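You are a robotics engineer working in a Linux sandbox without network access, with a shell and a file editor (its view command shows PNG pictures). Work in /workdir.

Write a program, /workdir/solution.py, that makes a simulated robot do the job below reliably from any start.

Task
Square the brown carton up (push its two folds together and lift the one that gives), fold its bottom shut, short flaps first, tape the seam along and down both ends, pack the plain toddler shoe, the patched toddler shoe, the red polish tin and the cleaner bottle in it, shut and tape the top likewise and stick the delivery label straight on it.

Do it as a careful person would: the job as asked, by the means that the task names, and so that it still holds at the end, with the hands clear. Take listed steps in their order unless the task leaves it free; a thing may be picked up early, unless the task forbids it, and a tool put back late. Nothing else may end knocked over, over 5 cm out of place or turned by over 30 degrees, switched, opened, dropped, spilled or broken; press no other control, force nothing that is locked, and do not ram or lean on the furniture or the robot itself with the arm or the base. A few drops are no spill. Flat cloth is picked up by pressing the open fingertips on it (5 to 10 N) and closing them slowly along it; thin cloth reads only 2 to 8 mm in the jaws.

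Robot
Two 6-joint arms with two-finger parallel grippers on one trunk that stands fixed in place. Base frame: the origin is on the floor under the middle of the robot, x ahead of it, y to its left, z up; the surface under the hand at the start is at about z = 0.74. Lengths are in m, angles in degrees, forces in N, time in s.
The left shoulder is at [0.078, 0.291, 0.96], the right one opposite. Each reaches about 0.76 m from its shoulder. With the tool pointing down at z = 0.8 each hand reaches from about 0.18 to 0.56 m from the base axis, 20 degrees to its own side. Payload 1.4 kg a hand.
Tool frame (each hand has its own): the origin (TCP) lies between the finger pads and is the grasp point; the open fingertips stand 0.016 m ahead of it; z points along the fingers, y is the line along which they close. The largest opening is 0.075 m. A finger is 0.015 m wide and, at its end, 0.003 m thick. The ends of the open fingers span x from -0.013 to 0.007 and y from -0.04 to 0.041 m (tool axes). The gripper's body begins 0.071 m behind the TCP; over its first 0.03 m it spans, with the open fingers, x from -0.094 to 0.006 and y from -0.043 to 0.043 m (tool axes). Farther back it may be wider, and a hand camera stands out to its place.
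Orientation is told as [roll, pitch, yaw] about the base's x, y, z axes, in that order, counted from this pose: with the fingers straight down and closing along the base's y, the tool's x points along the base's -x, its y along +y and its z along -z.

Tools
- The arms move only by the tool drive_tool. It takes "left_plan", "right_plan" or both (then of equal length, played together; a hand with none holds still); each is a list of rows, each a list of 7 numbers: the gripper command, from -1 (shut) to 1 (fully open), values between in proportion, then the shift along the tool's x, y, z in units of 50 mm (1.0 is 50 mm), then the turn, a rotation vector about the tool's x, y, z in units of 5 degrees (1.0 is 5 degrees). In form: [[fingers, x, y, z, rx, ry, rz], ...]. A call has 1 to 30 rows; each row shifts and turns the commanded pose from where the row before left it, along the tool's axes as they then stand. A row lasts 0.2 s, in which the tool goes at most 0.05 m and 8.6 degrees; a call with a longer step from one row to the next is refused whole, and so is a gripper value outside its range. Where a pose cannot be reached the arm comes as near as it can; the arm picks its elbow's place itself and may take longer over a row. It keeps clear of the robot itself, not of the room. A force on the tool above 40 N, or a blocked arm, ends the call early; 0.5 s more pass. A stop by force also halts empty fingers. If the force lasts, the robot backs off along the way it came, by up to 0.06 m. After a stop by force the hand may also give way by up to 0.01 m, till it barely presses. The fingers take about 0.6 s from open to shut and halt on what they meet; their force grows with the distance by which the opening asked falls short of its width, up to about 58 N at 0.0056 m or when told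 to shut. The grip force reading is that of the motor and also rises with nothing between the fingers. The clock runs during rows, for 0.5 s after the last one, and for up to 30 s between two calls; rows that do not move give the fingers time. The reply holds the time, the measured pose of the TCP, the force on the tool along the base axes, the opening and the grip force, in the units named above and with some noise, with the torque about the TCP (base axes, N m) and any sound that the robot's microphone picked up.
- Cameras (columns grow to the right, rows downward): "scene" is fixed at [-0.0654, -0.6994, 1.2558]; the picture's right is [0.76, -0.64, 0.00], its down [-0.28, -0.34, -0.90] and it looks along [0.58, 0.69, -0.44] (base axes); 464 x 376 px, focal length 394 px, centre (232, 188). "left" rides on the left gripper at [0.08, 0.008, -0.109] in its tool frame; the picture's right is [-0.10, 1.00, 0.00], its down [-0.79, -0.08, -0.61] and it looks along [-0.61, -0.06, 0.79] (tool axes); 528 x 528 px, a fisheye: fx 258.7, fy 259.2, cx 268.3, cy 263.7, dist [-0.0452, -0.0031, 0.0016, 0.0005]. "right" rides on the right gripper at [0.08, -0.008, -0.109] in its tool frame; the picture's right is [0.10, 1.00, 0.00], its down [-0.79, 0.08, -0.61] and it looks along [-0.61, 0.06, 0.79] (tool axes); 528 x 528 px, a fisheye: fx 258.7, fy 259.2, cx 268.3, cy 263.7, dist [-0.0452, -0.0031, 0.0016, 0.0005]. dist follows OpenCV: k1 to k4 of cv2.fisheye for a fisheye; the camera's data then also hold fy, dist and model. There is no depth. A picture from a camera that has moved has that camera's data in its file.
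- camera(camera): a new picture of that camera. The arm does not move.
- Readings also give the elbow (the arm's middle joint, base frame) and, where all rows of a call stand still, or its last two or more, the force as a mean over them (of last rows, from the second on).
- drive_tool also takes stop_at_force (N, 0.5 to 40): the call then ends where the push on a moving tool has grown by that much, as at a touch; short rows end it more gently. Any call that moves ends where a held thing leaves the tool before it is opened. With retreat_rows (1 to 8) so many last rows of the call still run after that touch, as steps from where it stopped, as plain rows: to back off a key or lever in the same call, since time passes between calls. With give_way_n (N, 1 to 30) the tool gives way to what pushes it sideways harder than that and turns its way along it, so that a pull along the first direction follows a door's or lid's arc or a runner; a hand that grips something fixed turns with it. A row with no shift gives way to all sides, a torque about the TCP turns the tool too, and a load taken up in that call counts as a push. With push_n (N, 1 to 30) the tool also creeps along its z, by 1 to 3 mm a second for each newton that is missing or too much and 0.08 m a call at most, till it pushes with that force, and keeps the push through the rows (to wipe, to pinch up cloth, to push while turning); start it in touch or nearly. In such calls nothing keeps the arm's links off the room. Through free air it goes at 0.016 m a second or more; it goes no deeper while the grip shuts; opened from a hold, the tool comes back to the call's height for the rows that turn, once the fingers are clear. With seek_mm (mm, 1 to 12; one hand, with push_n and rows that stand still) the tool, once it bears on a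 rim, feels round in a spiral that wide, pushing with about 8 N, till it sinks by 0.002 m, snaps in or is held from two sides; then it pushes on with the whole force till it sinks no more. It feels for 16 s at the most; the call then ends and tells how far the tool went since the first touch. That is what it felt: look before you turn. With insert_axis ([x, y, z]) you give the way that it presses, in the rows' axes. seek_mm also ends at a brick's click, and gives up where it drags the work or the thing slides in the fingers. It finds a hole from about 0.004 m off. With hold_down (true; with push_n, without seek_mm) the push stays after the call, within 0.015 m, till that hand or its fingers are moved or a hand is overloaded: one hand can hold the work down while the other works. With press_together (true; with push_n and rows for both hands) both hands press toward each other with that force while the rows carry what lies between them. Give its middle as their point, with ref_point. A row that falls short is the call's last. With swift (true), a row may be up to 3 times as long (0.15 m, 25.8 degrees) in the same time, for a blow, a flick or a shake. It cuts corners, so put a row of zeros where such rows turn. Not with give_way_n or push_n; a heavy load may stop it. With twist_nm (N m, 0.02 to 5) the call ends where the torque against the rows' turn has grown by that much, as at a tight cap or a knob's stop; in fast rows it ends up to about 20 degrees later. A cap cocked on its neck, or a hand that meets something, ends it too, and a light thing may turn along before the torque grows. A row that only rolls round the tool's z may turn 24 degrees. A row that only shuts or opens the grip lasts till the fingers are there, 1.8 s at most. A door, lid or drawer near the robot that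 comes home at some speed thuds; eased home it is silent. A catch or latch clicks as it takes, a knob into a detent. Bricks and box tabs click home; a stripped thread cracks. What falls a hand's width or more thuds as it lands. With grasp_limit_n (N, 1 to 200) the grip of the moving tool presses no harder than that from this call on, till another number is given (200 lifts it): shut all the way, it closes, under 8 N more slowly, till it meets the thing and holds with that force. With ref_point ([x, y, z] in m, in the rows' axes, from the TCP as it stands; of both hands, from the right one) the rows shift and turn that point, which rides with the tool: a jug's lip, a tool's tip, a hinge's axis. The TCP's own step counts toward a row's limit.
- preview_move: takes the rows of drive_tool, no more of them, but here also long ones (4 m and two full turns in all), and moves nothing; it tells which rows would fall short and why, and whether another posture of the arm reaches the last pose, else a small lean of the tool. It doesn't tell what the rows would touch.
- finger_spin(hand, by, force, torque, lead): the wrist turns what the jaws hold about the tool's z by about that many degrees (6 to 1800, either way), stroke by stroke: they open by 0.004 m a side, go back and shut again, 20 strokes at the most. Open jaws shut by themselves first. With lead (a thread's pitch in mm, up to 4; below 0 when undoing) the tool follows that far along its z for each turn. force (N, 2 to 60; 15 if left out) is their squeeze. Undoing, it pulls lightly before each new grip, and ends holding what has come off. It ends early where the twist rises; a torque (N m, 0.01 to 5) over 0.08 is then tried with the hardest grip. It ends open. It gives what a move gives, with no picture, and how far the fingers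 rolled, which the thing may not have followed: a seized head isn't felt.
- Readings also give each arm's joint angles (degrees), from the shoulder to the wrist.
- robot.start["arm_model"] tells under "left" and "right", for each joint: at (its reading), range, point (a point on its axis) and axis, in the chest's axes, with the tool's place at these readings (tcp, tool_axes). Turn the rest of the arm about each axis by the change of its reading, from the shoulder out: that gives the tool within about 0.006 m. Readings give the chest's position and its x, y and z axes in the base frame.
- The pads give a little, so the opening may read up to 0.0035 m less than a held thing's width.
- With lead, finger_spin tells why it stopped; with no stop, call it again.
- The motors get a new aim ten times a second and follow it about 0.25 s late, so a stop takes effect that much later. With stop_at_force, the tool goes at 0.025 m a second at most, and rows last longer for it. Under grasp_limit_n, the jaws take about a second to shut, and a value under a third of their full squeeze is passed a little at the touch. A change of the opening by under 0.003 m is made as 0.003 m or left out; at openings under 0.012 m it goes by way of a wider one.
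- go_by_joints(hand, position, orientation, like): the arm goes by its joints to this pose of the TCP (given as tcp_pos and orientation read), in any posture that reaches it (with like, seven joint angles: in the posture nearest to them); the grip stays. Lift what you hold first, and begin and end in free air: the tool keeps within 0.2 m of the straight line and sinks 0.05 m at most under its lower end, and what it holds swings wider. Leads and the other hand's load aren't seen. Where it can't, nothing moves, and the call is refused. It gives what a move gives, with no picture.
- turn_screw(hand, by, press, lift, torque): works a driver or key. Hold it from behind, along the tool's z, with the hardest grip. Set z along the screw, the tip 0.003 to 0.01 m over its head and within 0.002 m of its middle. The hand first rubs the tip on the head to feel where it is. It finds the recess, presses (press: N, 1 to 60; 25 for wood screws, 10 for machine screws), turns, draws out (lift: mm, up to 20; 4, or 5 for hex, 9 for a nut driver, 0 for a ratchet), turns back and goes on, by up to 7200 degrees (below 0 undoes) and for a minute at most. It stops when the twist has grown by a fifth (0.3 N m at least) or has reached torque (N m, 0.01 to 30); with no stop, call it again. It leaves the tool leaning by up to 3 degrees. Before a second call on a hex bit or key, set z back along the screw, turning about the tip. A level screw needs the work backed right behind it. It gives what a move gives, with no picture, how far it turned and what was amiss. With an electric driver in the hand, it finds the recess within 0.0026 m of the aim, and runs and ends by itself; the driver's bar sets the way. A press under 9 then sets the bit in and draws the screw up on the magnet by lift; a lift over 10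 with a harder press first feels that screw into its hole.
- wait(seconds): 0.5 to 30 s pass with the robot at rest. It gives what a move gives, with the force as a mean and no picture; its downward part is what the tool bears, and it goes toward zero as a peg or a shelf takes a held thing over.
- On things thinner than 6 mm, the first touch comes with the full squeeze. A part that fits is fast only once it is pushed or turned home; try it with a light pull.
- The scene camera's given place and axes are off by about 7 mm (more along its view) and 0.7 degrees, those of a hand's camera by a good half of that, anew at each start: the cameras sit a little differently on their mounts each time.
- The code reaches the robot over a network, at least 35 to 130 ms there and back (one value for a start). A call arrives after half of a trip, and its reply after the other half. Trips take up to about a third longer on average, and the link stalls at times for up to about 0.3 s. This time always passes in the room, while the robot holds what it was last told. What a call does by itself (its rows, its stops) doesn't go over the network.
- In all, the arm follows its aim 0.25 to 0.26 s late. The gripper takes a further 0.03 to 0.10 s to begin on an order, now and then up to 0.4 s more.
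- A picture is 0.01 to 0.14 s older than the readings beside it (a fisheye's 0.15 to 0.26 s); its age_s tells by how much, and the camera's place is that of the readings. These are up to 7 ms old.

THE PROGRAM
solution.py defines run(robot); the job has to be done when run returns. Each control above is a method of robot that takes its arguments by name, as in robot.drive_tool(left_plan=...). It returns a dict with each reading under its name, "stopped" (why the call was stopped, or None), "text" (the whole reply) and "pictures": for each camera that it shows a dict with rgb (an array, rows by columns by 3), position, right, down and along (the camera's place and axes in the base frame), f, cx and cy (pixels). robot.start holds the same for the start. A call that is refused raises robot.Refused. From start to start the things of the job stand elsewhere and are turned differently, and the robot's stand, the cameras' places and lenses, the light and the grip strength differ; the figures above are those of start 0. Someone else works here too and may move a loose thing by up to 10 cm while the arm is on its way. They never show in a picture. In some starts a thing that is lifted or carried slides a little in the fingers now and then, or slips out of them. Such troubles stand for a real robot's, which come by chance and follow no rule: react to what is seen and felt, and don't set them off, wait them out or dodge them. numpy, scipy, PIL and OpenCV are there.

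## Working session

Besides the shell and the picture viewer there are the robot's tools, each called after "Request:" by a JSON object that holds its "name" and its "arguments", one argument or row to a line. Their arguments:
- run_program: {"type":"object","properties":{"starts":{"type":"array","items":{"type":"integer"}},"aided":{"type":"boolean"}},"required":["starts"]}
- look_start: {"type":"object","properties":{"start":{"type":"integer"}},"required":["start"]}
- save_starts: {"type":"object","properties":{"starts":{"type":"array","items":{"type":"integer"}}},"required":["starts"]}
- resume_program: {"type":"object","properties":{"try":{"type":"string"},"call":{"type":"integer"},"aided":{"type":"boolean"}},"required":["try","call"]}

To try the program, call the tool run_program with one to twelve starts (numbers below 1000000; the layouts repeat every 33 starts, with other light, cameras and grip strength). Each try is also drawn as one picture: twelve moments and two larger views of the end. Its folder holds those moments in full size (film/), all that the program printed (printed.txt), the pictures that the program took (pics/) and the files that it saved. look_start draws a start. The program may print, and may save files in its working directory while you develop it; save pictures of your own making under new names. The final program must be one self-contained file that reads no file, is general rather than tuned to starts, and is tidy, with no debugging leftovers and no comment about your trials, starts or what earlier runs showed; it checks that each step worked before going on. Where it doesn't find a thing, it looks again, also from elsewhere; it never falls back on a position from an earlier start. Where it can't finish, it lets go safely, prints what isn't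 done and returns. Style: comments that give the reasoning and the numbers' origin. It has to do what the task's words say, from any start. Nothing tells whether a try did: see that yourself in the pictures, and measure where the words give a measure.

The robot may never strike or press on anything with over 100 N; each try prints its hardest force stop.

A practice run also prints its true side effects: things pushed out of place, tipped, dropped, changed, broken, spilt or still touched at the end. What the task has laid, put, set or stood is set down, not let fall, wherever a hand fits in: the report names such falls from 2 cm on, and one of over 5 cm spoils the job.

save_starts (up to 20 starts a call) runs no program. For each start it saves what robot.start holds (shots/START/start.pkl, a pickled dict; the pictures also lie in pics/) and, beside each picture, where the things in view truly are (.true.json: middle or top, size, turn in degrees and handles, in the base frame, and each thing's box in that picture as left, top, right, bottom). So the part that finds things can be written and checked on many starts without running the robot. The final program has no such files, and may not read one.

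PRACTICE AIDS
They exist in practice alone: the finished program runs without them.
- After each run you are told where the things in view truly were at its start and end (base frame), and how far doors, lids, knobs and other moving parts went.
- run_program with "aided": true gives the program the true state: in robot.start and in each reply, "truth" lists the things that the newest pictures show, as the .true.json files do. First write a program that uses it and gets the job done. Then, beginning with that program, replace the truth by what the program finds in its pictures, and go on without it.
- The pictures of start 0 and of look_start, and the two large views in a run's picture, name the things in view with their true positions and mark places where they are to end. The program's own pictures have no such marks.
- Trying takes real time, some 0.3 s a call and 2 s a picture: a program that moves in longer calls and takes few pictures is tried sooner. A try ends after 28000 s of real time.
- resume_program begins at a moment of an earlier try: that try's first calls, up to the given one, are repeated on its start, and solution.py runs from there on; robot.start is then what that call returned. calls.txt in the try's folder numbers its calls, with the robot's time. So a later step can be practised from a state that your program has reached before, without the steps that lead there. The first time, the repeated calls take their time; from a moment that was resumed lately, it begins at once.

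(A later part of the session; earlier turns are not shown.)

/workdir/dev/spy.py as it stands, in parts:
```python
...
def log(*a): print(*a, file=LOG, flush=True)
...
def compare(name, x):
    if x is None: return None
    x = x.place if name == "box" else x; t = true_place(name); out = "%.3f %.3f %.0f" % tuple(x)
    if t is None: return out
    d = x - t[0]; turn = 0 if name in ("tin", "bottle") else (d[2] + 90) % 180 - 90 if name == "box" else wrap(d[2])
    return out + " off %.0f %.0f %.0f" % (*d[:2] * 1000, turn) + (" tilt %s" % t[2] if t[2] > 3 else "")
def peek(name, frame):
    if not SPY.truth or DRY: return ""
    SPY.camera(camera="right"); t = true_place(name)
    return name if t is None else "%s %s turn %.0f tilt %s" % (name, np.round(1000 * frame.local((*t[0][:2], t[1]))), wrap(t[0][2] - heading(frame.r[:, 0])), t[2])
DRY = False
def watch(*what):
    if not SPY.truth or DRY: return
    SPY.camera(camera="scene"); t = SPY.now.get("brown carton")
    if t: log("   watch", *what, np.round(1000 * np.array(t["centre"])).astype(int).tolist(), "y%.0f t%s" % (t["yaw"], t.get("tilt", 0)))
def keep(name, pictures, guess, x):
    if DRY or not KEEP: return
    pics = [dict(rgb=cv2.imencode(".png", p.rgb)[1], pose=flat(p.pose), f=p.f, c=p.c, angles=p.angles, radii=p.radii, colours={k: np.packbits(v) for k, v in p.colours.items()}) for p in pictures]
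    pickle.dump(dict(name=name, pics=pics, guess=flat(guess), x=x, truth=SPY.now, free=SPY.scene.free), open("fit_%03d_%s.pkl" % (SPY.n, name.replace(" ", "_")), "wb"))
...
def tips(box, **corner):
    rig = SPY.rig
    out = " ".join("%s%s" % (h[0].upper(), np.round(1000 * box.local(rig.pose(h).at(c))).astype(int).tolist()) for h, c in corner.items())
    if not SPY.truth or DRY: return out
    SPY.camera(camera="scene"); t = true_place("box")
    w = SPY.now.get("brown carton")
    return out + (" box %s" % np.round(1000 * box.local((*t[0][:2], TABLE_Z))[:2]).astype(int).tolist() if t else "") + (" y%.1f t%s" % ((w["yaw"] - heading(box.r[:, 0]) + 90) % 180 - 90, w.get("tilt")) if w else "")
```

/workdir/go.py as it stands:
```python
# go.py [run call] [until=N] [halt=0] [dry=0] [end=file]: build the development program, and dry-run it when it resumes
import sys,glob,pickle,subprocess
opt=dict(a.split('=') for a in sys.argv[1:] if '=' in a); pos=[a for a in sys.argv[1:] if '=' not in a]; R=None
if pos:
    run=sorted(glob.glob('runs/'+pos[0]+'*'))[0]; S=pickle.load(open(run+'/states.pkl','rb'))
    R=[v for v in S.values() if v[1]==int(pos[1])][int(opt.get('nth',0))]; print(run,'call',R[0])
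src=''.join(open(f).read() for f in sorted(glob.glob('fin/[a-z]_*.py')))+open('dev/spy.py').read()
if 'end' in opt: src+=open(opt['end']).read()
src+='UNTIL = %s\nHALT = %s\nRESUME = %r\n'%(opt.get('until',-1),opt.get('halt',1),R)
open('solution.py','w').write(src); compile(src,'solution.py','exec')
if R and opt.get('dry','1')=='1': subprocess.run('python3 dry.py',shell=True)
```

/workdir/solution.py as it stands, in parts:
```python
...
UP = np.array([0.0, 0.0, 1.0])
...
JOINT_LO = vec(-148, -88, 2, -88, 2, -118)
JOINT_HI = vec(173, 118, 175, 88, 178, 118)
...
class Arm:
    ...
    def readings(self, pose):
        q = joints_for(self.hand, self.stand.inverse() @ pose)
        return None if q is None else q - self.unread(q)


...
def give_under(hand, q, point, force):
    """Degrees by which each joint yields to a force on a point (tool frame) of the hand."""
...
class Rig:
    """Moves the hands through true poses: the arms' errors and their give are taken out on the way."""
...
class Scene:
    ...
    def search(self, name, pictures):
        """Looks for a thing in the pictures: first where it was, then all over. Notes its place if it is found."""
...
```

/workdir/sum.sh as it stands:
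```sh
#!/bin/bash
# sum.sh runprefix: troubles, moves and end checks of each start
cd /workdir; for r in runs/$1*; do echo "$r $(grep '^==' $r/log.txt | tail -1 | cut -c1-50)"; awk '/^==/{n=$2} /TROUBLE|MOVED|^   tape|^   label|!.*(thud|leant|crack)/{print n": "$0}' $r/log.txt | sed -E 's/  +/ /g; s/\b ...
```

```bash
cd /workdir && cat fin/a_kin.py fin/b_cam.py fin/c_shape.py fin/e_calib.py
```

```text
import collections
import contextlib
import functools
import itertools
import math
import re
import numpy as np
import cv2
from scipy import ndimage, optimize, spatial
from scipy.spatial.transform import Rotation

UP = np.array([0.0, 0.0, 1.0])
TABLE_Z = 0.74
HANDS = ("left", "right")
SIDE = {"left": 1.0, "right": -1.0}
FINGERS_DOWN = np.diag([-1.0, 1.0, -1.0])  # the tool's axes at orientation [0, 0, 0]


def vec(*a):
    return np.array(a, float)


def unit(v):
    v = np.asarray(v, float)
    return v / math.sqrt(v @ v)


def cross(a, b):
    return vec(a[1] * b[2] - a[2] * b[1], a[2] * b[0] - a[0] * b[2], a[0] * b[1] - a[1] * b[0])


def cs(deg):
    return math.cos(math.radians(deg)), math.sin(math.radians(deg))


def rot(axis, deg):
    x, y, z = unit(axis)
    c, s = cs(deg)
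    k = 1 - c
    return np.array([[c + x * x * k, x * y * k - z * s, x * z * k + y * s],
                     [x * y * k + z * s, c + y * y * k, y * z * k - x * s],
                     [x * z * k - y * s, y * z * k + x * s, c + z * z * k]])


def rot_z(deg):
    return rot(UP, deg)


def wrap(deg):
    return (deg + 180.0) % 360.0 - 180.0


def heading(v):
    return math.degrees(math.atan2(v[1], v[0]))


def turn_between(r0, r1):
    """Rotation vector in degrees, in r0's axes, that takes r0 to r1."""
    return np.degrees(Rotation.from_matrix(r0.T @ r1).as_rotvec())


def from_rpy(rpy):
    return Rotation.from_euler("xyz", rpy, degrees=True).as_matrix() @ FINGERS_DOWN


def to_rpy(r):
    return Rotation.from_matrix(r @ FINGERS_DOWN).as_euler("xyz", degrees=True)


def tool_axes(z, x):
    """Tool axes with the fingers along z and the camera's side (tool x) as near to x as may be."""
    z = unit(z)
    x = unit(np.asarray(x, float) - np.dot(x, z) * z)
    return np.column_stack([x, cross(z, x), z])


# Link lengths and joint ranges, read off robot.start["arm_model"].
SHOULDER_Z, SHOULDER_R, UPPER_ARM = 0.96, 0.02, 0.264
FOREARM = (0.245, 0.06)
WRIST_LINK, HAND_LENGTH, TCP_OFFSET = 0.074, 0.1663, 0.044
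JOINT_LO = vec(-148, -88, 2, -88, 2, -118)
JOINT_HI = vec(173, 118, 175, 88, 178, 118)


def arm_base(hand):
    return vec(0.06, 0.3 * SIDE[hand], SHOULDER_Z)


def arm_frames(hand, q):
    """Points along the arm (shoulder, elbow, wrist pitch, wrist, TCP) and the tool's axes."""
    s, y = SIDE[hand], vec(0, 1, 0)
    r = rot_z(-s * q[0])
    shoulder = arm_base(hand) + r @ vec(SHOULDER_R, 0, 0)
    r = r @ rot(y, q[1])
    elbow = shoulder + r @ vec(0, 0, UPPER_ARM)
    r = r @ rot(y, q[2] - 90)
    pitch = elbow + r @ vec(FOREARM[0], 0, FOREARM[1])
    r = r @ rot(y, q[3])
    wrist = pitch + r @ vec(WRIST_LINK, 0, 0)
    r = r @ rot_z(s * (q[4] - 90)) @ rot(vec(1, 0, 0), -s * q[5])
    tcp = wrist + r @ vec(HAND_LENGTH, 0, -TCP_OFFSET)
    return [shoulder, elbow, pitch, wrist, tcp], r @ np.array([[0, 0, 1.0], [0, 1, 0], [-1, 0, 0]])


def joints_for(hand, pose):
    """Joint angles for a tool pose (elbow up, reaching forward), or None beyond the arm's length."""
    s, r = SIDE[hand], pose.r
    w = pose.p - HAND_LENGTH * r[:, 2] - TCP_OFFSET * r[:, 0] - arm_base(hand)
    yaw = math.atan2(w[1], w[0])
    c, n = math.cos(yaw), math.sin(yaw)
    local = np.array([[c, n, 0], [-n, c, 0], [0, 0, 1.0]]) @ r
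    z = local[:, 2]
    pitch = math.atan2(-z[2], z[0])
    if pitch < -math.pi / 2:
        pitch += 2 * math.pi
    swing = math.asin(max(-1.0, min(1.0, z[1])))
    out = math.hypot(w[0], w[1]) - SHOULDER_R - WRIST_LINK * math.cos(pitch)
    high = w[2] + WRIST_LINK * math.sin(pitch)
    span, fore = math.hypot(out, high), math.hypot(*FOREARM)
    bend = (span ** 2 - UPPER_ARM ** 2 - fore ** 2) / (2 * UPPER_ARM * fore)
    if abs(bend) >= 1:
        return None
    bend = math.acos(bend)
    q2 = math.atan2(out, high) - math.atan2(fore * math.sin(bend), UPPER_ARM + fore * math.cos(bend))
    q3 = bend + math.atan2(FOREARM[1], FOREARM[0])
    q4 = (pitch - q2 - q3 + 1.5 * math.pi) % (2 * math.pi) - math.pi
    below = vec(-math.sin(pitch), 0, -math.cos(pitch))
    roll = math.atan2(np.dot(cross(below, local[:, 0]), z), np.dot(below, local[:, 0]))
    return np.degrees([-s * yaw, q2, q3, q4, math.pi / 2 + s * swing, -s * roll])


def margin(hand, *poses):
    """Degrees left to the nearest joint stop in these tool poses; below 0 where one is out of reach."""
    least = 90.0
    for pose in poses:
        q = joints_for(hand, pose)
        if q is None:
            return -90.0
        least = min(least, np.min(q - JOINT_LO), np.min(JOINT_HI - q), (q[2] - 20) / 2)  # the elbow is straight at 14
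    return float(least)


class Trouble(Exception):
    """A step did not work out."""


class Pose:
    """A place and axes in the base frame; for a hand also the force that it is to press with there."""

    def __init__(self, p, r=np.eye(3), push=(0, 0, 0)):
        self.p, self.r, self.push = np.array(p, float), np.array(r, float), np.array(push, float)

    def __matmul__(self, other):
        return Pose(self.at(other.p), self.r @ other.r, self.push)

    def at(self, local):
        return np.asarray(local, float) @ self.r.T + self.p

    def local(self, points):
        return (np.asarray(points, float) - self.p) @ self.r

    def inverse(self):
        return Pose(-self.r.T @ self.p, self.r.T)

    def shifted(self, by):
        return Pose(self.p + by, self.r, self.push)

    def pressing(self, push):
        return Pose(self.p, self.r, push)

    def toward(self, other, share):
        turn = Rotation.from_rotvec(np.radians(turn_between(self.r, other.r)) * share).as_matrix()
        return Pose(self.p + (other.p - self.p) * share, self.r @ turn, self.push + (other.push - self.push) * share)


def tool_pose(hand, q):
    points, r = arm_frames(hand, q)
    return Pose(points[-1], r)


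def nudged(pose, by):
    return pose @ Pose(by[:3], Rotation.from_rotvec(np.radians(by[3:])).as_matrix())


class Arm:
    """Where an arm's hand and camera truly lie for its joint readings."""

    # The likely sizes of its errors (m and degrees): the joints' zeros, the place of its foot, the camera's mount.
    LIKELY = np.array([(0.6, 0.6, 0.6, 1.8, 1.8, 1.8), (0.0045, 0.0045, 0.0015, 0.3, 0.3, 0.01), (0.0035,) * 3 + (0.3,) * 3])

    def __init__(self, hand, mount, errors=np.zeros((3, 6))):
        foot = Pose(arm_base(hand))
        self.hand, self.zeros, self.mount = hand, errors[0], nudged(mount, errors[2])
        # Pictures of the table show the feet 1.2 mm low and leaning back by 0.85 degrees on average.
        self.stand = nudged(foot, errors[1] + vec(0, 0, -0.0012, 0, -0.85, 0)) @ foot.inverse()

    def unread(self, q):
        """What the readings leave out: the zeros, and half a degree of droop in a level wrist."""
        return self.zeros + vec(0, 0, 0, 0.5 * cs(q[1] + q[2] + q[3] - 90)[0], 0, 0)

    def pose(self, q):
        return self.stand @ tool_pose(self.hand, q + self.unread(q))

    def readings(self, pose):
        q = joints_for(self.hand, self.stand.inverse() @ pose)
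        return None if q is None else q - self.unread(q)


class Picture:
    """A hand camera's fisheye picture with its lens and pose: maps between pixels and places."""

    def __init__(self, data):
        self.rgb = np.asarray(data["rgb"])
        u, _, vt = np.linalg.svd(np.column_stack([data["right"], data["down"], data["along"]]))
        self.pose = Pose(data["position"], u @ vt)
        self.f = vec(data["f"], data["fy"])
        self.c = vec(data["cx"], data["cy"]) - 0.5  # the pixels' middles lie on whole numbers here
        self.angles = np.linspace(0, 1.6, 400)
        self.radii = self.angles * (1 + sum(k * self.angles ** (2 * i + 2) for i, k in enumerate(data["dist"])))

    def pixels(self, points):
        q = self.pose.local(points)
        out = np.maximum(np.hypot(q[..., :1], q[..., 1:2]), 1e-12)
        return q[..., :2] / out * np.interp(np.arctan2(out, q[..., 2:]), self.angles, self.radii) * self.f + self.c

    def rays(self, pixels):
        q = (np.asarray(pixels, float) - self.c) / self.f
        out = np.maximum(np.hypot(q[..., :1], q[..., 1:]), 1e-12)
        angle = np.interp(out, self.radii, self.angles)
        return np.concatenate([q / out * np.sin(angle), np.cos(angle)], axis=-1) @ self.pose.r.T

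    def sample(self, image, points):
        """The values of an image of this picture's size where the points show in it."""
        at = self.pixels(points).astype(np.float32)
        return cv2.remap(image, at[..., 0], at[..., 1], cv2.INTER_LINEAR)


def line_of_balls(a, b, radius, step=None):
    count = 2 + int(np.linalg.norm(np.subtract(b, a)) / (step or radius))
    balls = np.full((count, 4), radius)
    balls[:, :3] = a + np.arange(count)[:, None] / (count - 1) * np.subtract(b, a)
    return balls


@functools.lru_cache
def finger_balls(opening):
    """The two fingers, as balls (x, y, z, radius) in the tool frame. Each is a wedge, measured in the pictures."""
    balls = []
    for z, back, front, thick in ((0.0145, -0.007, 0.0, 0.003), (0.007, -0.014, 0.001, 0.0045), (0.0, -0.021, 0.002, 0.006),
                                  (-0.01, -0.031, 0.004, 0.008), (-0.02, -0.041, 0.005, 0.011),
                                  (-0.03, -0.051, 0.006, 0.015), (-0.04, -0.062, 0.008, 0.02), (-0.053, -0.09, 0.01, 0.026)):
        for side in (-1, 1):
            y = side * (opening + thick) / 2
            balls.append(line_of_balls((back + thick / 2, y, z), (front - thick / 2, y, z), thick / 2, 0.012))
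    return np.vstack(balls)


BODY_BALLS = np.vstack([line_of_balls((-0.088, y, -0.078), (-0.002, y, -0.078), 0.014, 0.018) for y in (-0.033, -0.011, 0.011, 0.033)]
                       + [line_of_balls((-0.044, 0, -0.11), (-0.044, 0, -0.175), 0.03, 0.02),  # the gripper's motor
                          line_of_balls((-0.01, 0, -0.11), (0.07, 0, -0.12), 0.008, 0.015), [[0.08, 0, -0.12, 0.02]]])  # camera


def placed(pose, balls):
    return np.column_stack([pose.at(balls[:, :3]), balls[:, 3]])


def balls_at(hand, q, opening, held=np.zeros((0, 4))):
    """The arm from the elbow on, the hand and what it holds, at joint angles q, in the base frame."""
    (shoulder, elbow, pitch, wrist, tcp), r = arm_frames(hand, q)
    motor = wrist + 0.06 * cross(unit(wrist - pitch), unit(cross(UP, shoulder - arm_base(hand))))
    return np.vstack([placed(Pose(tcp, r), np.vstack([finger_balls(round(opening, 3)), BODY_BALLS, held])),
                      line_of_balls(elbow, pitch, 0.04), line_of_balls(pitch, motor, 0.033), line_of_balls(wrist, motor, 0.032)])


def hand_balls(hand, pose, opening, *held):
    return balls_at(hand, joints_for(hand, pose), opening, *held)


def gap_between(a, b):
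    return float(np.min(spatial.distance.cdist(a[:, :3], b[:, :3]) - a[:, 3:] - b[:, 3]))


def gap_to_block(balls, block, half):
    out = np.abs(block.local(balls[:, :3])) - half
    return float(np.min(np.linalg.norm(np.maximum(out, 0), axis=1) + np.minimum(out.max(axis=1), 0) - balls[:, 3]))


def block_balls(block, half):
    """Balls that fill a box."""
    radius = max(min(half), 0.012)
    spans = [np.linspace(-1, 1, 2 + int(1.5 * (h - radius) / radius)) * (h - radius) if h > radius else (0,) for h in half]
    return np.array([(*block.at(middle), radius) for middle in itertools.product(*spans)])


MAP_X, MAP_Y = (0.08, 0.92), (-0.95, 0.6)  # the part of the table's plane that is looked at


def table_grid(step):
    """Places on the table's plane: rows run along x, columns along y."""
    x, y = np.meshgrid(np.arange(*MAP_X, step), np.arange(*MAP_Y, step), indexing="ij")
    return np.stack([x, y, np.full_like(x, TABLE_Z)], axis=-1)


def tints(picture):
    """log(red / green) and log(blue / green) of each pixel: they hardly change with light and shade."""
    rgb = np.log(cv2.GaussianBlur(picture.rgb.astype(np.float32), (0, 0), 0.7) + 2)
    return rgb[..., 0::2] - rgb[..., 1:2]


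def is_teal(picture):
    """The table's paint, loosely: about 0.7 of red and 0.93 of blue to its green, whatever the colour cast."""
    tint = tints(picture)
    return (tint[..., 0] < -0.2) & (tint[..., 1] > -0.25) & (picture.rgb[..., 1] > 25)


def table_marks(picture):
    """The scuffs in the table's paint, seen as from straight above: their places and SIFT descriptors."""
    grid = table_grid(0.001)
    paint = picture.sample(is_teal(picture).astype(np.uint8), grid)
    paint = cv2.erode(cv2.morphologyEx(paint, cv2.MORPH_CLOSE, np.ones((25, 25))), np.ones((15, 15)))
    paint &= np.linalg.norm(grid - picture.pose.p, axis=-1) < 0.6  # farther off, a scuff is a blur
    scuffs = np.clip((picture.sample(tints(picture)[..., 0], grid) + 0.8) * 200, 0, 255).astype(np.uint8)
    sift = cv2.SIFT_create(contrastThreshold=0.012, edgeThreshold=20)
    spots = list({k.pt: cv2.KeyPoint(*k.pt, k.size, 0, k.response, k.octave)
                  for k in sift.detect(scuffs, paint) if k.size < 16}.values())
    if len(spots) < 8:
        return None
    spots, looks = sift.compute(scuffs, spots)
    return grid[0, 0] + 0.001 * np.array([(k.pt[1], k.pt[0], 0) for k in spots]), looks


def shared_marks(pictures):
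    """Marks that two pictures share: both pictures' numbers, and the ray to the mark in each camera's axes."""
    marks = [table_marks(picture) for picture in pictures]
    pairs, rays = [], []
    for i, j in itertools.combinations([i for i, m in enumerate(marks) if m], 2):
        unlike = spatial.distance.cdist(marks[i][1], marks[j][1])
        unlike[spatial.distance.cdist(marks[i][0], marks[j][0]) > 0.1] = 1e4  # 6 degrees at 0.4 m, twice over
        best, second = np.sort(unlike, axis=1)[:, :2].T
        sure = (best < 0.8 * second) & (best < 250)
        a, b = marks[i][0][sure], marks[j][0][unlike.argmin(axis=1)[sure]]
        agree = cv2.findHomography(a[:, :2], b[:, :2], cv2.RANSAC, 0.002)[1] if len(a) >= 8 else None
        if agree is not None and agree.sum() >= 8:
            for k in np.random.default_rng(0).permutation(np.flatnonzero(agree))[:25]:
                pairs.append((i, j))
                rays.append((pictures[i].pose.local(a[k]), pictures[j].pose.local(b[k])))
    return np.array(pairs), np.array(rays)


def calibrate(shots, mounts):
    """Finds how both arms and their cameras truly lie, from pictures of the table, and returns them as Arms.

    A shot is (hand, joint readings, picture). The rays to a mark have to meet on the table. Each unknown is
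    counted in its likely size; each picture may be off by 0.8 mm and 0.15 degrees of play in the gears.
    The pictures get their true poses.
    """
    pairs, rays = shared_marks([picture for _, _, picture in shots])
    seen = np.bincount(pairs.ravel().astype(int), minlength=len(shots))
    if min(sum(n > 0 for n, shot in zip(seen, shots) if shot[0] == h) for h in HANDS) < 5:
        raise Trouble("too few marks on the table to calibrate by")
    sizes = np.vstack([Arm.LIKELY, Arm.LIKELY, np.tile(np.repeat((0.0008, 0.15), 3), (len(shots), 1))]).ravel()

    def model(x):
        x = (x * sizes).reshape(-1, 6)
        arms = {h: Arm(h, mounts[h], x[3 * i:3 * i + 3]) for i, h in enumerate(HANDS)}
        return arms, [nudged(arms[h].pose(q) @ arms[h].mount, play) for (h, q, _), play in zip(shots, x[6:])]

    def misses(x):
        poses = model(x)[1]
        eyes, axes = np.array([p.p for p in poses])[pairs], np.array([p.r for p in poses])[pairs]
        ways = np.einsum("...ij,...j", axes, rays)
        sights = ways * (TABLE_Z - eyes[..., 2:]) / ways[..., 2:]
        apart = (eyes + sights)[:, 0, :2] - (eyes + sights)[:, 1, :2]
        # A mark is good to 2 mrad, more on a slanting ray.
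        return (apart / (0.002 * np.mean(np.sum(sights ** 2, axis=-1) / -sights[..., 2], axis=1))[:, None]).ravel()

    x = np.zeros(len(sizes))
    for turn, tolerance in enumerate((100, 20, 6, 3, 2, 2, 2, 2)):
        miss = misses(x)
        if turn in (0, 1, 4):
            slopes = np.column_stack([(misses(x + 0.01 * step) - miss) / 0.01 for step in np.eye(len(x))])
        weighed = slopes.T / (1 + (miss / tolerance) ** 2)
        x = x - np.linalg.solve(weighed @ slopes + np.eye(len(x)), weighed @ miss + x)
    arms, poses = model(x)
    log("calibrate", len(pairs), seen, "miss", np.median(abs(miss)).round(2), "play", np.sqrt(np.mean(x[36:] ** 2)).round(2), "errors", np.sqrt(np.mean(x[:36] ** 2)).round(2))
    for (_, _, picture), pose in zip(shots, poses):
        picture.pose = pose
    return arms
```

```bash
cd /workdir && cat >> dev/spy.py <<'EOF'
_cmd = Rig._command; OVER = {}
def _command(s, h, goal):
    q, load = s.arms[h].readings(goal), s.load[h]
    if q is not None and STATES and not DRY:
        q = q + s.trim[h] + give_under(h, q, load.middle, load.weight * UP) + give_under(h, q, load.point, goal.push)
        o = np.maximum(JOINT_LO - q, q - JOINT_HI); k = (list(STATES.values())[-1][1], h)
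        if o.max() > OVER.get(k, 1) + 1: OVER[k] = o.max(); log("   OVER", h, "joint", o.argmax(), o.max().round(1), goal.p.round(3))
    return _cmd(s, h, goal)
Rig._command = _command
EOF
sed -i 's/TROUBLE|MOVED|/TROUBLE|MOVED|OVER|/' sum.sh
cat > final.py <<'EOF'
# final.py: builds the tidy solution.py from fin/ (development lines taken out)
import glob,re,ast,sys
lines=''.join(open(f).read() for f in sorted(glob.glob('/workdir/fin/[a-z]_*.py'))).split('\n')
src='\n'.join(l for l in lines if not l.rstrip().endswith('# dev') and not re.match(r'\s*log\(',l))
compile(src,'solution.py','exec')
for w in ('log(','watch(','keep(','peek(','compare(','true_box','tips(','SPY','truth'):
    for l in src.split('\n'):
        if re.search(r'(?<![\w.])'+re.escape(w),l): print('LEFT OVER',l)
open(sys.argv[1] if len(sys.argv)>1 else '/workdir/solution.py','w').write(src); print(len(src.split('\n')),'lines')
EOF
python3 final.py /tmp/final.py; python3 -m pyflakes /tmp/final.py 2>&1 | head; python3 go.py halt=0
```

```text
LEFT OVER     """log(red / green) and log(blue / green) of each pixel: they hardly change with light and shade."""
2271 lines
python3.13: No module named pyflakes
```

Request:
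{"name": "run_program", "arguments": {
  "starts": [63],
  "aided": true
}}

```text
start 63: the program ran to its end; ended at 1246 s after 732 calls; force stops 0; side effects: none; picture: runs/113_start63/film.png
truly, at the start (base frame, m): brown carton middle [0.49, -0.038, 0.742], turned -74.0 degrees; plain toddler shoe middle [0.471, 0.313, 0.761], turned -102.0 degrees; brown carton inside top [0.442, -0.052, 0.828], turned -74.0 degrees; patched toddler shoe middle [0.467, 0.16, 0.761], turned -98.0 degrees; red polish tin middle [0.675, 0.086, 0.752], turned -117.0 degrees; cleaner bottle middle [0.561, 0.399, 0.784], turned -156.0 degrees; delivery label middle [0.614, 0.29, 0.815], turned -85.0 degrees; brown carton right bottom flap middle [0.455, -0.261, 0.745], turned to -0.0 degrees (shut 90.0, open 0.0); brown carton back bottom flap middle [0.442, -0.228, 0.752], turned to 0.0 degrees (shut 90.0, open 0.0); red tape gun middle [0.592, -0.421, 0.769], turned 36.0 degrees; brown carton right wall middle [0.547, -0.235, 0.745], turned to 2.0 degrees (shut 90.0, open 0.0); brown carton back wall middle [0.537, -0.201, 0.752], turned to 178.0 degrees (shut 90.0, open 0.0); cone of thread middle [0.575, -0.66, 0.796], turned -90.0 degrees
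truly, at the end (base frame, m): brown carton middle [0.527, -0.051, 0.797], turned -45.0 degrees; delivery label middle [0.43, -0.139, 0.855], turned -135.0 degrees; brown carton back top flap middle [0.429, -0.138, 0.853], turned to 90.2 degrees (shut 90.0, open 0.0); brown carton right top flap middle [0.519, -0.164, 0.849], turned to 90.3 degrees (shut 90.0, open 0.0); brown carton back wall middle [0.399, -0.168, 0.797], turned to 87.9 degrees (shut 90.0, open 0.0); brown carton front top flap middle [0.496, -0.081, 0.853], turned to 90.2 degrees (shut 90.0, open 0.0)
truly, parts that move: brown carton right bottom flap turns from 90 (shut) to 0 (open) degrees: -0 at the start, -0 to 145.6 on the way, 89.8 at the end; brown carton back bottom flap turns from 90 (shut) to 0 (open) degrees: 0 at the start, -10.5 to 90.3 on the way, 90 at the end; brown carton right wall turns from 90 (shut) to 0 (open) degrees: 2 at the start, 2 to 135 on the way, 92.1 at the end; brown carton back wall turns from 90 (shut) to 0 (open) degrees: 178 at the start, 45 to 178 on the way, 87.9 at the end; brown carton left wall turns from 90 (shut) to 0 (open) degrees: 2 at the start, 2 to 135 on the way, 92.1 at the end; brown carton left bottom flap turns from 90 (shut) to 0 (open) degrees: 0 at the start, 0 to 156.8 on the way, 89.9 at the end; brown carton left top flap turns from 90 (shut) to 0 (open) degrees: 0 at the start, 0 to 144.9 on the way, 90 at the end; brown carton front bottom flap turns from 90 (shut) to 0 (open) degrees: 0 at the start, -2.4 to 90.3 on the way, 90 at the end
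```

View /workdir/runs/113_start63/film.png

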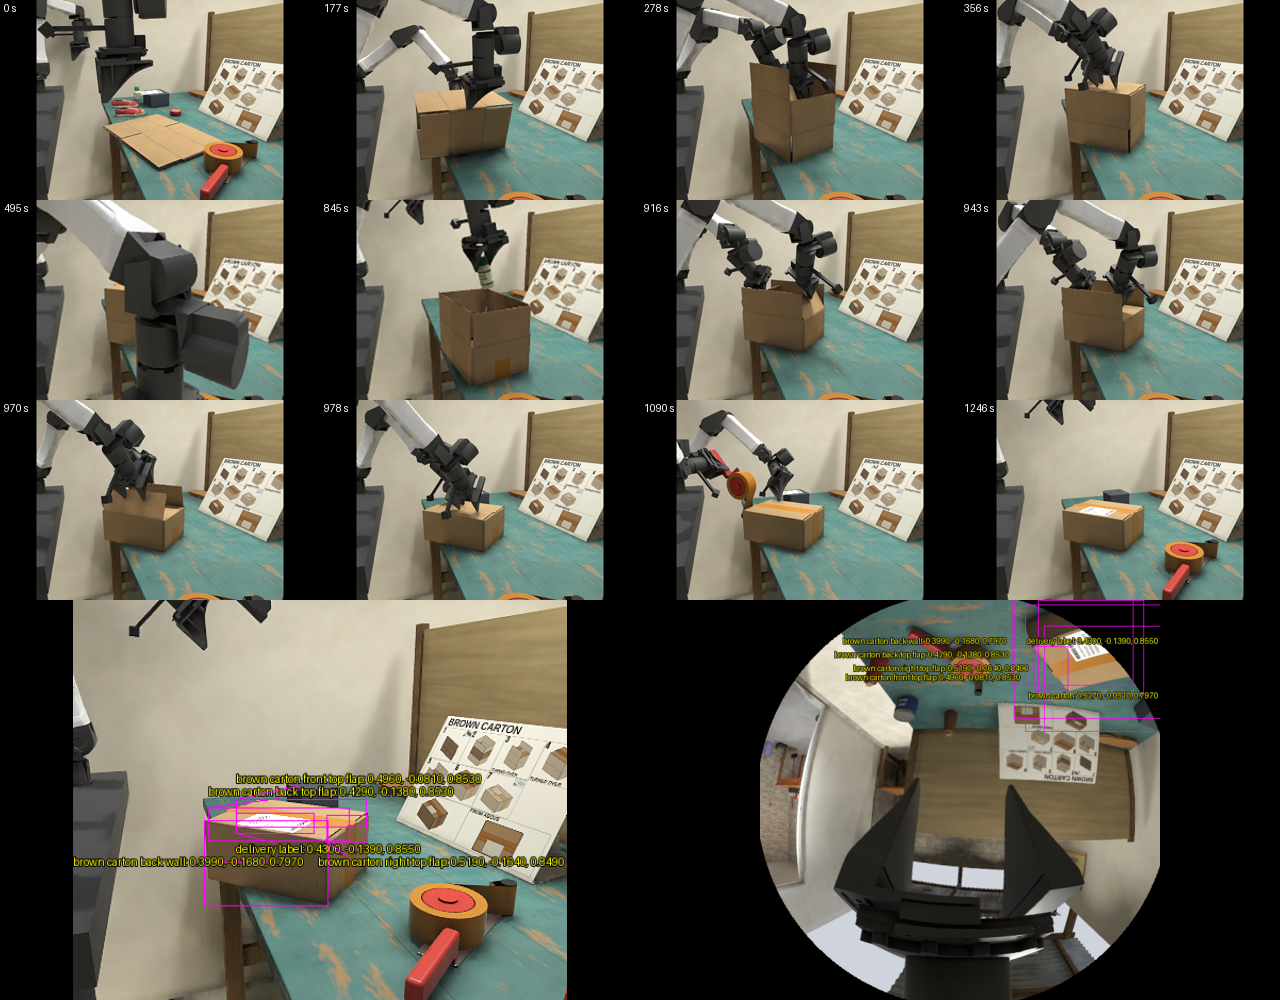

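```bash
cd /workdir && ./sum.sh 113; cat runs/113_start63/printed.txt
```

```text
runs/113_start63 == 28 take the hands away  call 731 t1243 cpu44
10: tape 4 11 {'rip': 17, 'snap': 1} True
23: tape 4 11 {'rip': 17, 'snap': 1} True
26: label label [-6. -6. -1.] turn -0 tilt 0
```

```bash
cd /workdir && cat t_rec.py | cut -c1-240; time python3 t_rec.py bottle 8 107_start3 107_start9 113_start63 2>&1 | cut -c1-220 | tail -30
```

```text
# t_rec.py what n runs...: dry recoveries from random falls
import sys,pickle,glob,numpy as np,collections,time
import dry
what,N=sys.argv[1],int(sys.argv[2]); only=int(__import__('os').environ.get('LIE',-1))
base=dry.src
HOOK='''
_resumed=resumed
def resumed(scene):
    done=_resumed(scene); g=np.random.default_rng(SEED); name=WHAT; scene.hold=None
    scene.rig.park("left"); scene.remove(name)
    shape=FALLEN[name][LIE]
    for _ in range(3000):
        c=(g.uniform(.3,.62),g.uniform(-.66,-.3)) if name=="gun" else (g.uniform(.28,.55),g.uniform(-.2,.3)); turn=g.uniform(-180,180)
        at=level(*c,turn)@Pose((-.1*(name=="gun"),0,0)); place=(*at.p[:2],turn)
        if fits(scene,name,at@shape.lie,0.005): break
    scene.put(name,place,shape); scene.dropped.add(name); INFO.append("%.2f %.2f %4.0f"%place)
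    global UNTIL
    done=8 if name=="gun" else 17; UNTIL=done+1
    return done
_push=push_gun_over
_stroke=stroke
def stroke(scene,steps,*a):
    _stroke(scene,steps,*a); INFO.append("stroke%d"%len(steps))
    if len(steps)>5: scene.put("gun",scene.places["gun"]+(*(steps[4][0]-steps[1][0])[:2],0),scene.shapes["gun"])
def push_gun_over(scene,at):
    _push(scene,at); scene.put("gun",(*(at.p-at.r[:,2]*(.04 if at.r[2,1]>0 else .1))[:2],heading(at.r[:,0])))
'''
tot=collections.Counter()
for run in sys.argv[3:]:
    S=pickle.load(open('/workdir/runs/'+run+'/states.pkl','rb')); R=[v for v in S.values() if v[1]==(8 if what=='gun' else 15)][0]
    for seed in range(N):
        lie=only if only>=0 else seed%4 if what=='gun' else 1
        dry.INFO=[]; __builtins__.INFO=dry.INFO
        dry.src=base+'\nSEED=%d;WHAT=%r;LIE=%d\n'%(seed+1000*len(run)+int(run.split('start')[1])*50,what,lie)+HOOK
        import io,contextlib; b=io.StringIO()
        with contextlib.redirect_stdout(b): dry.one(R,'rec%s'%sys.argv[3])
        out=b.getvalue().strip(); ok='TROUBLE' not in out and ('step 9 ' in out or 'step 18 ' in out); tot[lie,ok]+=1
        print(run,lie,dry.INFO,'ok' if ok else 'FAIL',out[out.index('s over')-3:][:200],flush=True)
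print(sorted(tot.items()))
Traceback (most recent call last):
  File "/workdir/t_rec.py", line 30, in <module>
    S=pickle.load(open('/workdir/runs/'+run+'/states.pkl','rb')); R=[v for v in S.values() if v[1]==(8 if what=='gun' else 15)][0]
                                                                    ~~~~~~~~~~~~~~~~~~~~~~~~~~~~~~~~~~~~~~~~~~~~~~~~~~~~~~~~~~~^^^
IndexError: list index out of range
real	0m0.308s
user	0m0.175s
sys	0m0.030s
```

```bash
cd /workdir && time python3 t_rec.py bottle 8 107_start9 107_start28 107_start31 2>&1 | cut -c1-200 | tail -30
```

```text
107_start9 1 ['0.39 0.05   28'] ok 8 5s over  near {}
107_start9 1 ['0.44 0.11  162'] FAIL 7 0s over  near {} 17:TROUBLE no way is found to reach the bottle | best < pack
107_start9 1 ['0.43 0.24   35'] ok 8 1s over  near {}
107_start9 1 ['0.47 -0.04   15'] ok 8 2s over  near {}
107_start9 1 ['0.47 0.19  174'] FAIL 7 0s over  near {} 17:TROUBLE no way is found to reach the bottle | best < pack
107_start9 1 ['0.45 -0.07  -84'] ok 8 1s over  near {}
107_start9 1 ['0.38 0.15 -111'] ok 8 4s over  near {}
107_start9 1 ['0.43 0.10   93'] ok 8 1s over  near {}
107_start28 1 ['0.37 -0.01   71'] FAIL 7 1s over  near {} 17:TROUBLE no way is found to reach the bottle | best < pack
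107_start28 1 ['0.45 -0.08   30'] FAIL 7 1s over  near {} 17:TROUBLE no way is found to reach the bottle | best < pack
107_start28 1 ['0.30 -0.10  170'] FAIL 7 1s over  near {} 17:TROUBLE no way is found to reach the bottle | best < pack
107_start28 1 ['0.50 0.16   93'] ok 8 2s over  near {}
107_start28 1 ['0.31 0.23 -123'] ok 8 4s over  near {}
107_start28 1 ['0.40 0.12 -139'] ok 8 4s over  near {} 17:reach the bottle left 0.26|17:carry the bottle  0.13
107_start28 1 ['0.51 0.09  -18'] ok 8 2s over  near {}
107_start28 1 ['0.38 0.19  150'] ok 8 1s over  near {} 17:carry the bottle  0.25
107_start31 1 ['0.50 -0.03  -12'] ok 8 2s over  near {}
107_start31 1 ['0.36 0.07   -6'] ok 8 2s over  near {}
107_start31 1 ['0.29 0.24  -66'] ok 8 5s over  near {}
107_start31 1 ['0.29 -0.04   -7'] FAIL 7 1s over  near {} 17:TROUBLE no way is found to reach the bottle | best < pack
107_start31 1 ['0.50 0.28 -100'] ok 8 3s over  near {}
107_start31 1 ['0.38 -0.10 -171'] FAIL 7 1s over  near {} 17:TROUBLE no way is found to reach the bottle | best < pack
107_start31 1 ['0.29 0.25   79'] ok 8 4s over  near {}
107_start31 1 ['0.36 -0.12  165'] FAIL 7 1s over  near {} 17:TROUBLE no way is found to reach the bottle | best < pack
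[((1, False), 8), ((1, True), 16)]
real	0m47.524s
user	0m45.889s
sys	0m0.172s
```

Request:
{"name": "run_program", "arguments": {
  "starts": [33,34,35,37,38,39,40,41,43,44,45,46]
}}

```text
start 33: the program ran to its end; ended at 1323 s after 699 calls; force stops 0; side effects: none; picture: runs/114_start33/film.png
truly, at the start (base frame, m): plain toddler shoe middle [0.385, 0.166, 0.761], turned -88.0 degrees; brown carton inside top [0.426, -0.129, 0.828], turned -95.0 degrees; patched toddler shoe middle [0.385, 0.074, 0.761], turned -91.0 degrees; red polish tin middle [0.431, 0.267, 0.752], turned 167.0 degrees; cleaner bottle middle [0.687, 0.007, 0.784], turned 69.0 degrees; delivery label middle [0.565, 0.185, 0.815], turned -90.0 degrees; brown carton left bottom flap middle [0.384, -0.089, 0.749], turned to 0.0 degrees (shut 90.0, open 0.0); brown carton front bottom flap middle [0.377, -0.124, 0.742], turned to 0.0 degrees (shut 90.0, open 0.0); brown carton back bottom flap middle [0.361, -0.293, 0.752], turned to 0.0 degrees (shut 90.0, open 0.0); brown carton left wall middle [0.479, -0.098, 0.749], turned to 2.0 degrees (shut 90.0, open 0.0); brown carton right bottom flap middle [0.362, -0.328, 0.745], turned to -0.0 degrees (shut 90.0, open 0.0); brown carton back wall middle [0.459, -0.302, 0.752], turned to 178.0 degrees (shut 90.0, open 0.0); brown carton right wall middle [0.456, -0.338, 0.745], turned to 2.0 degrees (shut 90.0, open 0.0); label feeder middle [0.591, 0.185, 0.777], turned -90.0 degrees; brown carton left top flap middle [0.573, -0.107, 0.749], turned to 0.0 degrees (shut 90.0, open 0.0); brown carton front top flap middle [0.574, -0.143, 0.742], turned to 0.0 degrees (shut 90.0, open 0.0)
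truly, at the end (base frame, m): brown carton middle [0.501, -0.05, 0.797], turned -48.0 degrees; delivery label middle [0.403, -0.134, 0.855], turned -138.0 degrees; brown carton back top flap middle [0.399, -0.133, 0.853], turned to 90.2 degrees (shut 90.0, open 0.0); brown carton right top flap middle [0.488, -0.164, 0.848], turned to 92.1 degrees (shut 90.0, open 0.0); brown carton back wall middle [0.367, -0.162, 0.797], turned to 87.9 degrees (shut 90.0, open 0.0); brown carton front top flap middle [0.469, -0.079, 0.853], turned to 90.2 degrees (shut 90.0, open 0.0); brown carton right wall middle [0.515, -0.197, 0.797], turned to 92.1 degrees (shut 90.0, open 0.0); brown carton left top flap middle [0.38, -0.048, 0.849], turned to 90.0 degrees (shut 90.0, open 0.0)
truly, parts that move: brown carton left bottom flap turns from 90 (shut) to 0 (open) degrees: 0 at the start, 0 to 154.9 on the way, 89.7 at the end; brown carton front bottom flap turns from 90 (shut) to 0 (open) degrees: 0 at the start, -2.2 to 90.3 on the way, 90 at the end; brown carton back bottom flap turns from 90 (shut) to 0 (open) degrees: 0 at the start, -10.2 to 90.4 on the way, 90 at the end; brown carton left wall turns from 90 (shut) to 0 (open) degrees: 2 at the start, 2 to 135 on the way, 92.1 at the end; brown carton right bottom flap turns from 90 (shut) to 0 (open) degrees: -0 at the start, -0 to 147.4 on the way, 89.7 at the end; brown carton back wall turns from 90 (shut) to 0 (open) degrees: 178 at the start, 45 to 178 on the way, 87.9 at the end; brown carton right wall turns from 90 (shut) to 0 (open) degrees: 2 at the start, 2 to 135 on the way, 92.1 at the end; brown carton left top flap turns from 90 (shut) to 0 (open) degrees: 0 at the start, 0 to 145.5 on the way, 90 at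 the end

start 34: the program ran to its end; ended at 1743 s after 919 calls; force stops 0; side effects: none; picture: runs/114_start34/film.png
truly, at the start (base frame, m): brown carton middle [0.38, -0.159, 0.742], turned -76.0 degrees; plain toddler shoe middle [0.426, 0.163, 0.761], turned 142.0 degrees; brown carton inside top [0.331, -0.171, 0.828], turned -76.0 degrees; patched toddler shoe middle [0.385, 0.024, 0.761], turned -91.0 degrees; red polish tin middle [0.555, 0.004, 0.752], turned -89.0 degrees; cleaner bottle middle [0.65, -0.037, 0.784], turned 3.0 degrees; delivery label middle [0.641, 0.077, 0.815], turned -86.0 degrees; brown carton left bottom flap middle [0.279, -0.147, 0.749], turned to 0.0 degrees (shut 90.0, open 0.0); brown carton front bottom flap middle [0.284, -0.182, 0.742], turned to 0.0 degrees (shut 90.0, open 0.0); brown carton left wall middle [0.371, -0.125, 0.749], turned to 2.0 degrees (shut 90.0, open 0.0); brown carton back bottom flap middle [0.324, -0.347, 0.752], turned to 0.0 degrees (shut 90.0, open 0.0); brown carton left top flap middle [0.463, -0.102, 0.749], turned to 0.0 degrees (shut 90.0, open 0.0); brown carton front top flap middle [0.476, -0.135, 0.742], turned to 0.0 degrees (shut 90.0, open 0.0); brown carton back wall middle [0.42, -0.324, 0.752], turned to 178.0 degrees (shut 90.0, open 0.0); brown carton right bottom flap middle [0.337, -0.381, 0.745], turned to -0.0 degrees (shut 90.0, open 0.0); brown carton right wall middle [0.429, -0.358, 0.745], turned to 2.0 degrees (shut 90.0, open 0.0)
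truly, at the end (base frame, m): brown carton middle [0.49, -0.038, 0.797], turned -46.0 degrees; delivery label middle [0.389, -0.123, 0.855], turned -137.0 degrees; brown carton back top flap middle [0.391, -0.124, 0.853], turned to 90.3 degrees (shut 90.0, open 0.0); brown carton right top flap middle [0.481, -0.152, 0.849], turned to 90.6 degrees (shut 90.0, open 0.0); brown carton back wall middle [0.36, -0.154, 0.797], turned to 88.0 degrees (shut 90.0, open 0.0); brown carton right wall middle [0.509, -0.184, 0.797], turned to 92.0 degrees (shut 90.0, open 0.0); brown carton front top flap middle [0.459, -0.068, 0.853], turned to 90.2 degrees (shut 90.0, open 0.0); brown carton left top flap middle [0.369, -0.041, 0.849], turned to 90.0 degrees (shut 90.0, open 0.0)
truly, parts that move: brown carton left bottom flap turns from 90 (shut) to 0 (open) degrees: 0 at the start, 0 to 152.8 on the way, 89.9 at the end; brown carton front bottom flap turns from 90 (shut) to 0 (open) degrees: 0 at the start, -1.7 to 90.3 on the way, 90 at the end; brown carton left wall turns from 90 (shut) to 0 (open) degrees: 2 at the start, 2 to 135 on the way, 92 at the end; brown carton back bottom flap turns from 90 (shut) to 0 (open) degrees: 0 at the start, -10.4 to 90.3 on the way, 90 at the end; brown carton left top flap turns from 90 (shut) to 0 (open) degrees: 0 at the start, 0 to 145.5 on the way, 90 at the end; brown carton front top flap turns from 90 (shut) to 0 (open) degrees: 0 at the start, -10.8 to 90.3 on the way, 90.2 at the end; brown carton back wall turns from 90 (shut) to 0 (open) degrees: 178 at the start, 45 to 178 on the way, 88 at the end; brown carton right bottom flap turns from 90 (shut) to 0 (open) degrees: -0 at the start, -0 to 147.8 on the way, 89.7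 at the end
Trying to put the goods aside: a move was stopped: stopped in row 4 (left hand): the held thing left the tool; the commanded pose is now the measured one
Trying to tape the bottom: the strip of tape is not whole
Trying to tape the top: the strip of tape is not whole

start 35: the program ran to its end; ended at 1259 s after 676 calls; force stops 0; side effects: none; picture: runs/114_start35/film.png
truly, at the start (base frame, m): brown carton middle [0.434, -0.004, 0.742], turned -95.0 degrees; plain toddler shoe middle [0.325, 0.277, 0.761], turned -1.0 degrees; brown carton inside top [0.385, 0.001, 0.828], turned -95.0 degrees; patched toddler shoe middle [0.461, 0.176, 0.761], turned 80.0 degrees; red polish tin middle [0.455, 0.342, 0.752], turned -77.0 degrees; cleaner bottle middle [0.639, 0.179, 0.784], turned -138.0 degrees; delivery label middle [0.572, 0.301, 0.815], turned -76.0 degrees; brown carton front bottom flap middle [0.336, 0.005, 0.742], turned to 0.0 degrees (shut 90.0, open 0.0); brown carton left bottom flap middle [0.343, 0.04, 0.749], turned to 0.0 degrees (shut 90.0, open 0.0); brown carton back bottom flap middle [0.32, -0.164, 0.752], turned to 0.0 degrees (shut 90.0, open 0.0); brown carton left wall middle [0.438, 0.031, 0.749], turned to 2.0 degrees (shut 90.0, open 0.0); brown carton right bottom flap middle [0.32, -0.199, 0.745], turned to -0.0 degrees (shut 90.0, open 0.0); brown carton back wall middle [0.418, -0.173, 0.752], turned to 178.0 degrees (shut 90.0, open 0.0); brown carton right wall middle [0.415, -0.208, 0.745], turned to 2.0 degrees (shut 90.0, open 0.0); label feeder middle [0.597, 0.307, 0.777], turned -76.0 degrees; brown carton left top flap middle [0.532, 0.022, 0.749], turned to 0.0 degrees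 (shut 90.0, open 0.0)
truly, at the end (base frame, m): brown carton middle [0.496, -0.058, 0.797], turned -49.0 degrees; delivery label middle [0.394, -0.14, 0.855], turned -139.0 degrees; brown carton back top flap middle [0.393, -0.139, 0.853], turned to 90.2 degrees (shut 90.0, open 0.0); brown carton right top flap middle [0.481, -0.171, 0.848], turned to 91.8 degrees (shut 90.0, open 0.0); brown carton back wall middle [0.361, -0.167, 0.797], turned to 87.9 degrees (shut 90.0, open 0.0); brown carton front top flap middle [0.463, -0.086, 0.853], turned to 90.2 degrees (shut 90.0, open 0.0); brown carton right wall middle [0.508, -0.204, 0.797], turned to 92.1 degrees (shut 90.0, open 0.0); brown carton left top flap middle [0.375, -0.054, 0.849], turned to 90.0 degrees (shut 90.0, open 0.0)
truly, parts that move: brown carton front bottom flap turns from 90 (shut) to 0 (open) degrees: 0 at the start, -3.4 to 90.3 on the way, 90 at the end; brown carton left bottom flap turns from 90 (shut) to 0 (open) degrees: 0 at the start, 0 to 156.8 on the way, 89.7 at the end; brown carton back bottom flap turns from 90 (shut) to 0 (open) degrees: 0 at the start, -9.5 to 90.3 on the way, 90 at the end; brown carton left wall turns from 90 (shut) to 0 (open) degrees: 2 at the start, 2 to 135 on the way, 92.1 at the end; brown carton right bottom flap turns from 90 (shut) to 0 (open) degrees: -0 at the start, -0 to 142.8 on the way, 89.7 at the end; brown carton back wall turns from 90 (shut) to 0 (open) degrees: 178 at the start, 45 to 178 on the way, 87.9 at the end; brown carton right wall turns from 90 (shut) to 0 (open) degrees: 2 at the start, 2 to 135 on the way, 92.1 at the end; brown carton left top flap turns from 90 (shut) to 0 (open) degrees: 0 at the start, 0 to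 144.6 on the way, 90 at the end

start 37: the program ran to its end; ended at 1300 s after 708 calls; force stops 0; side effects: none; picture: runs/114_start37/film.png
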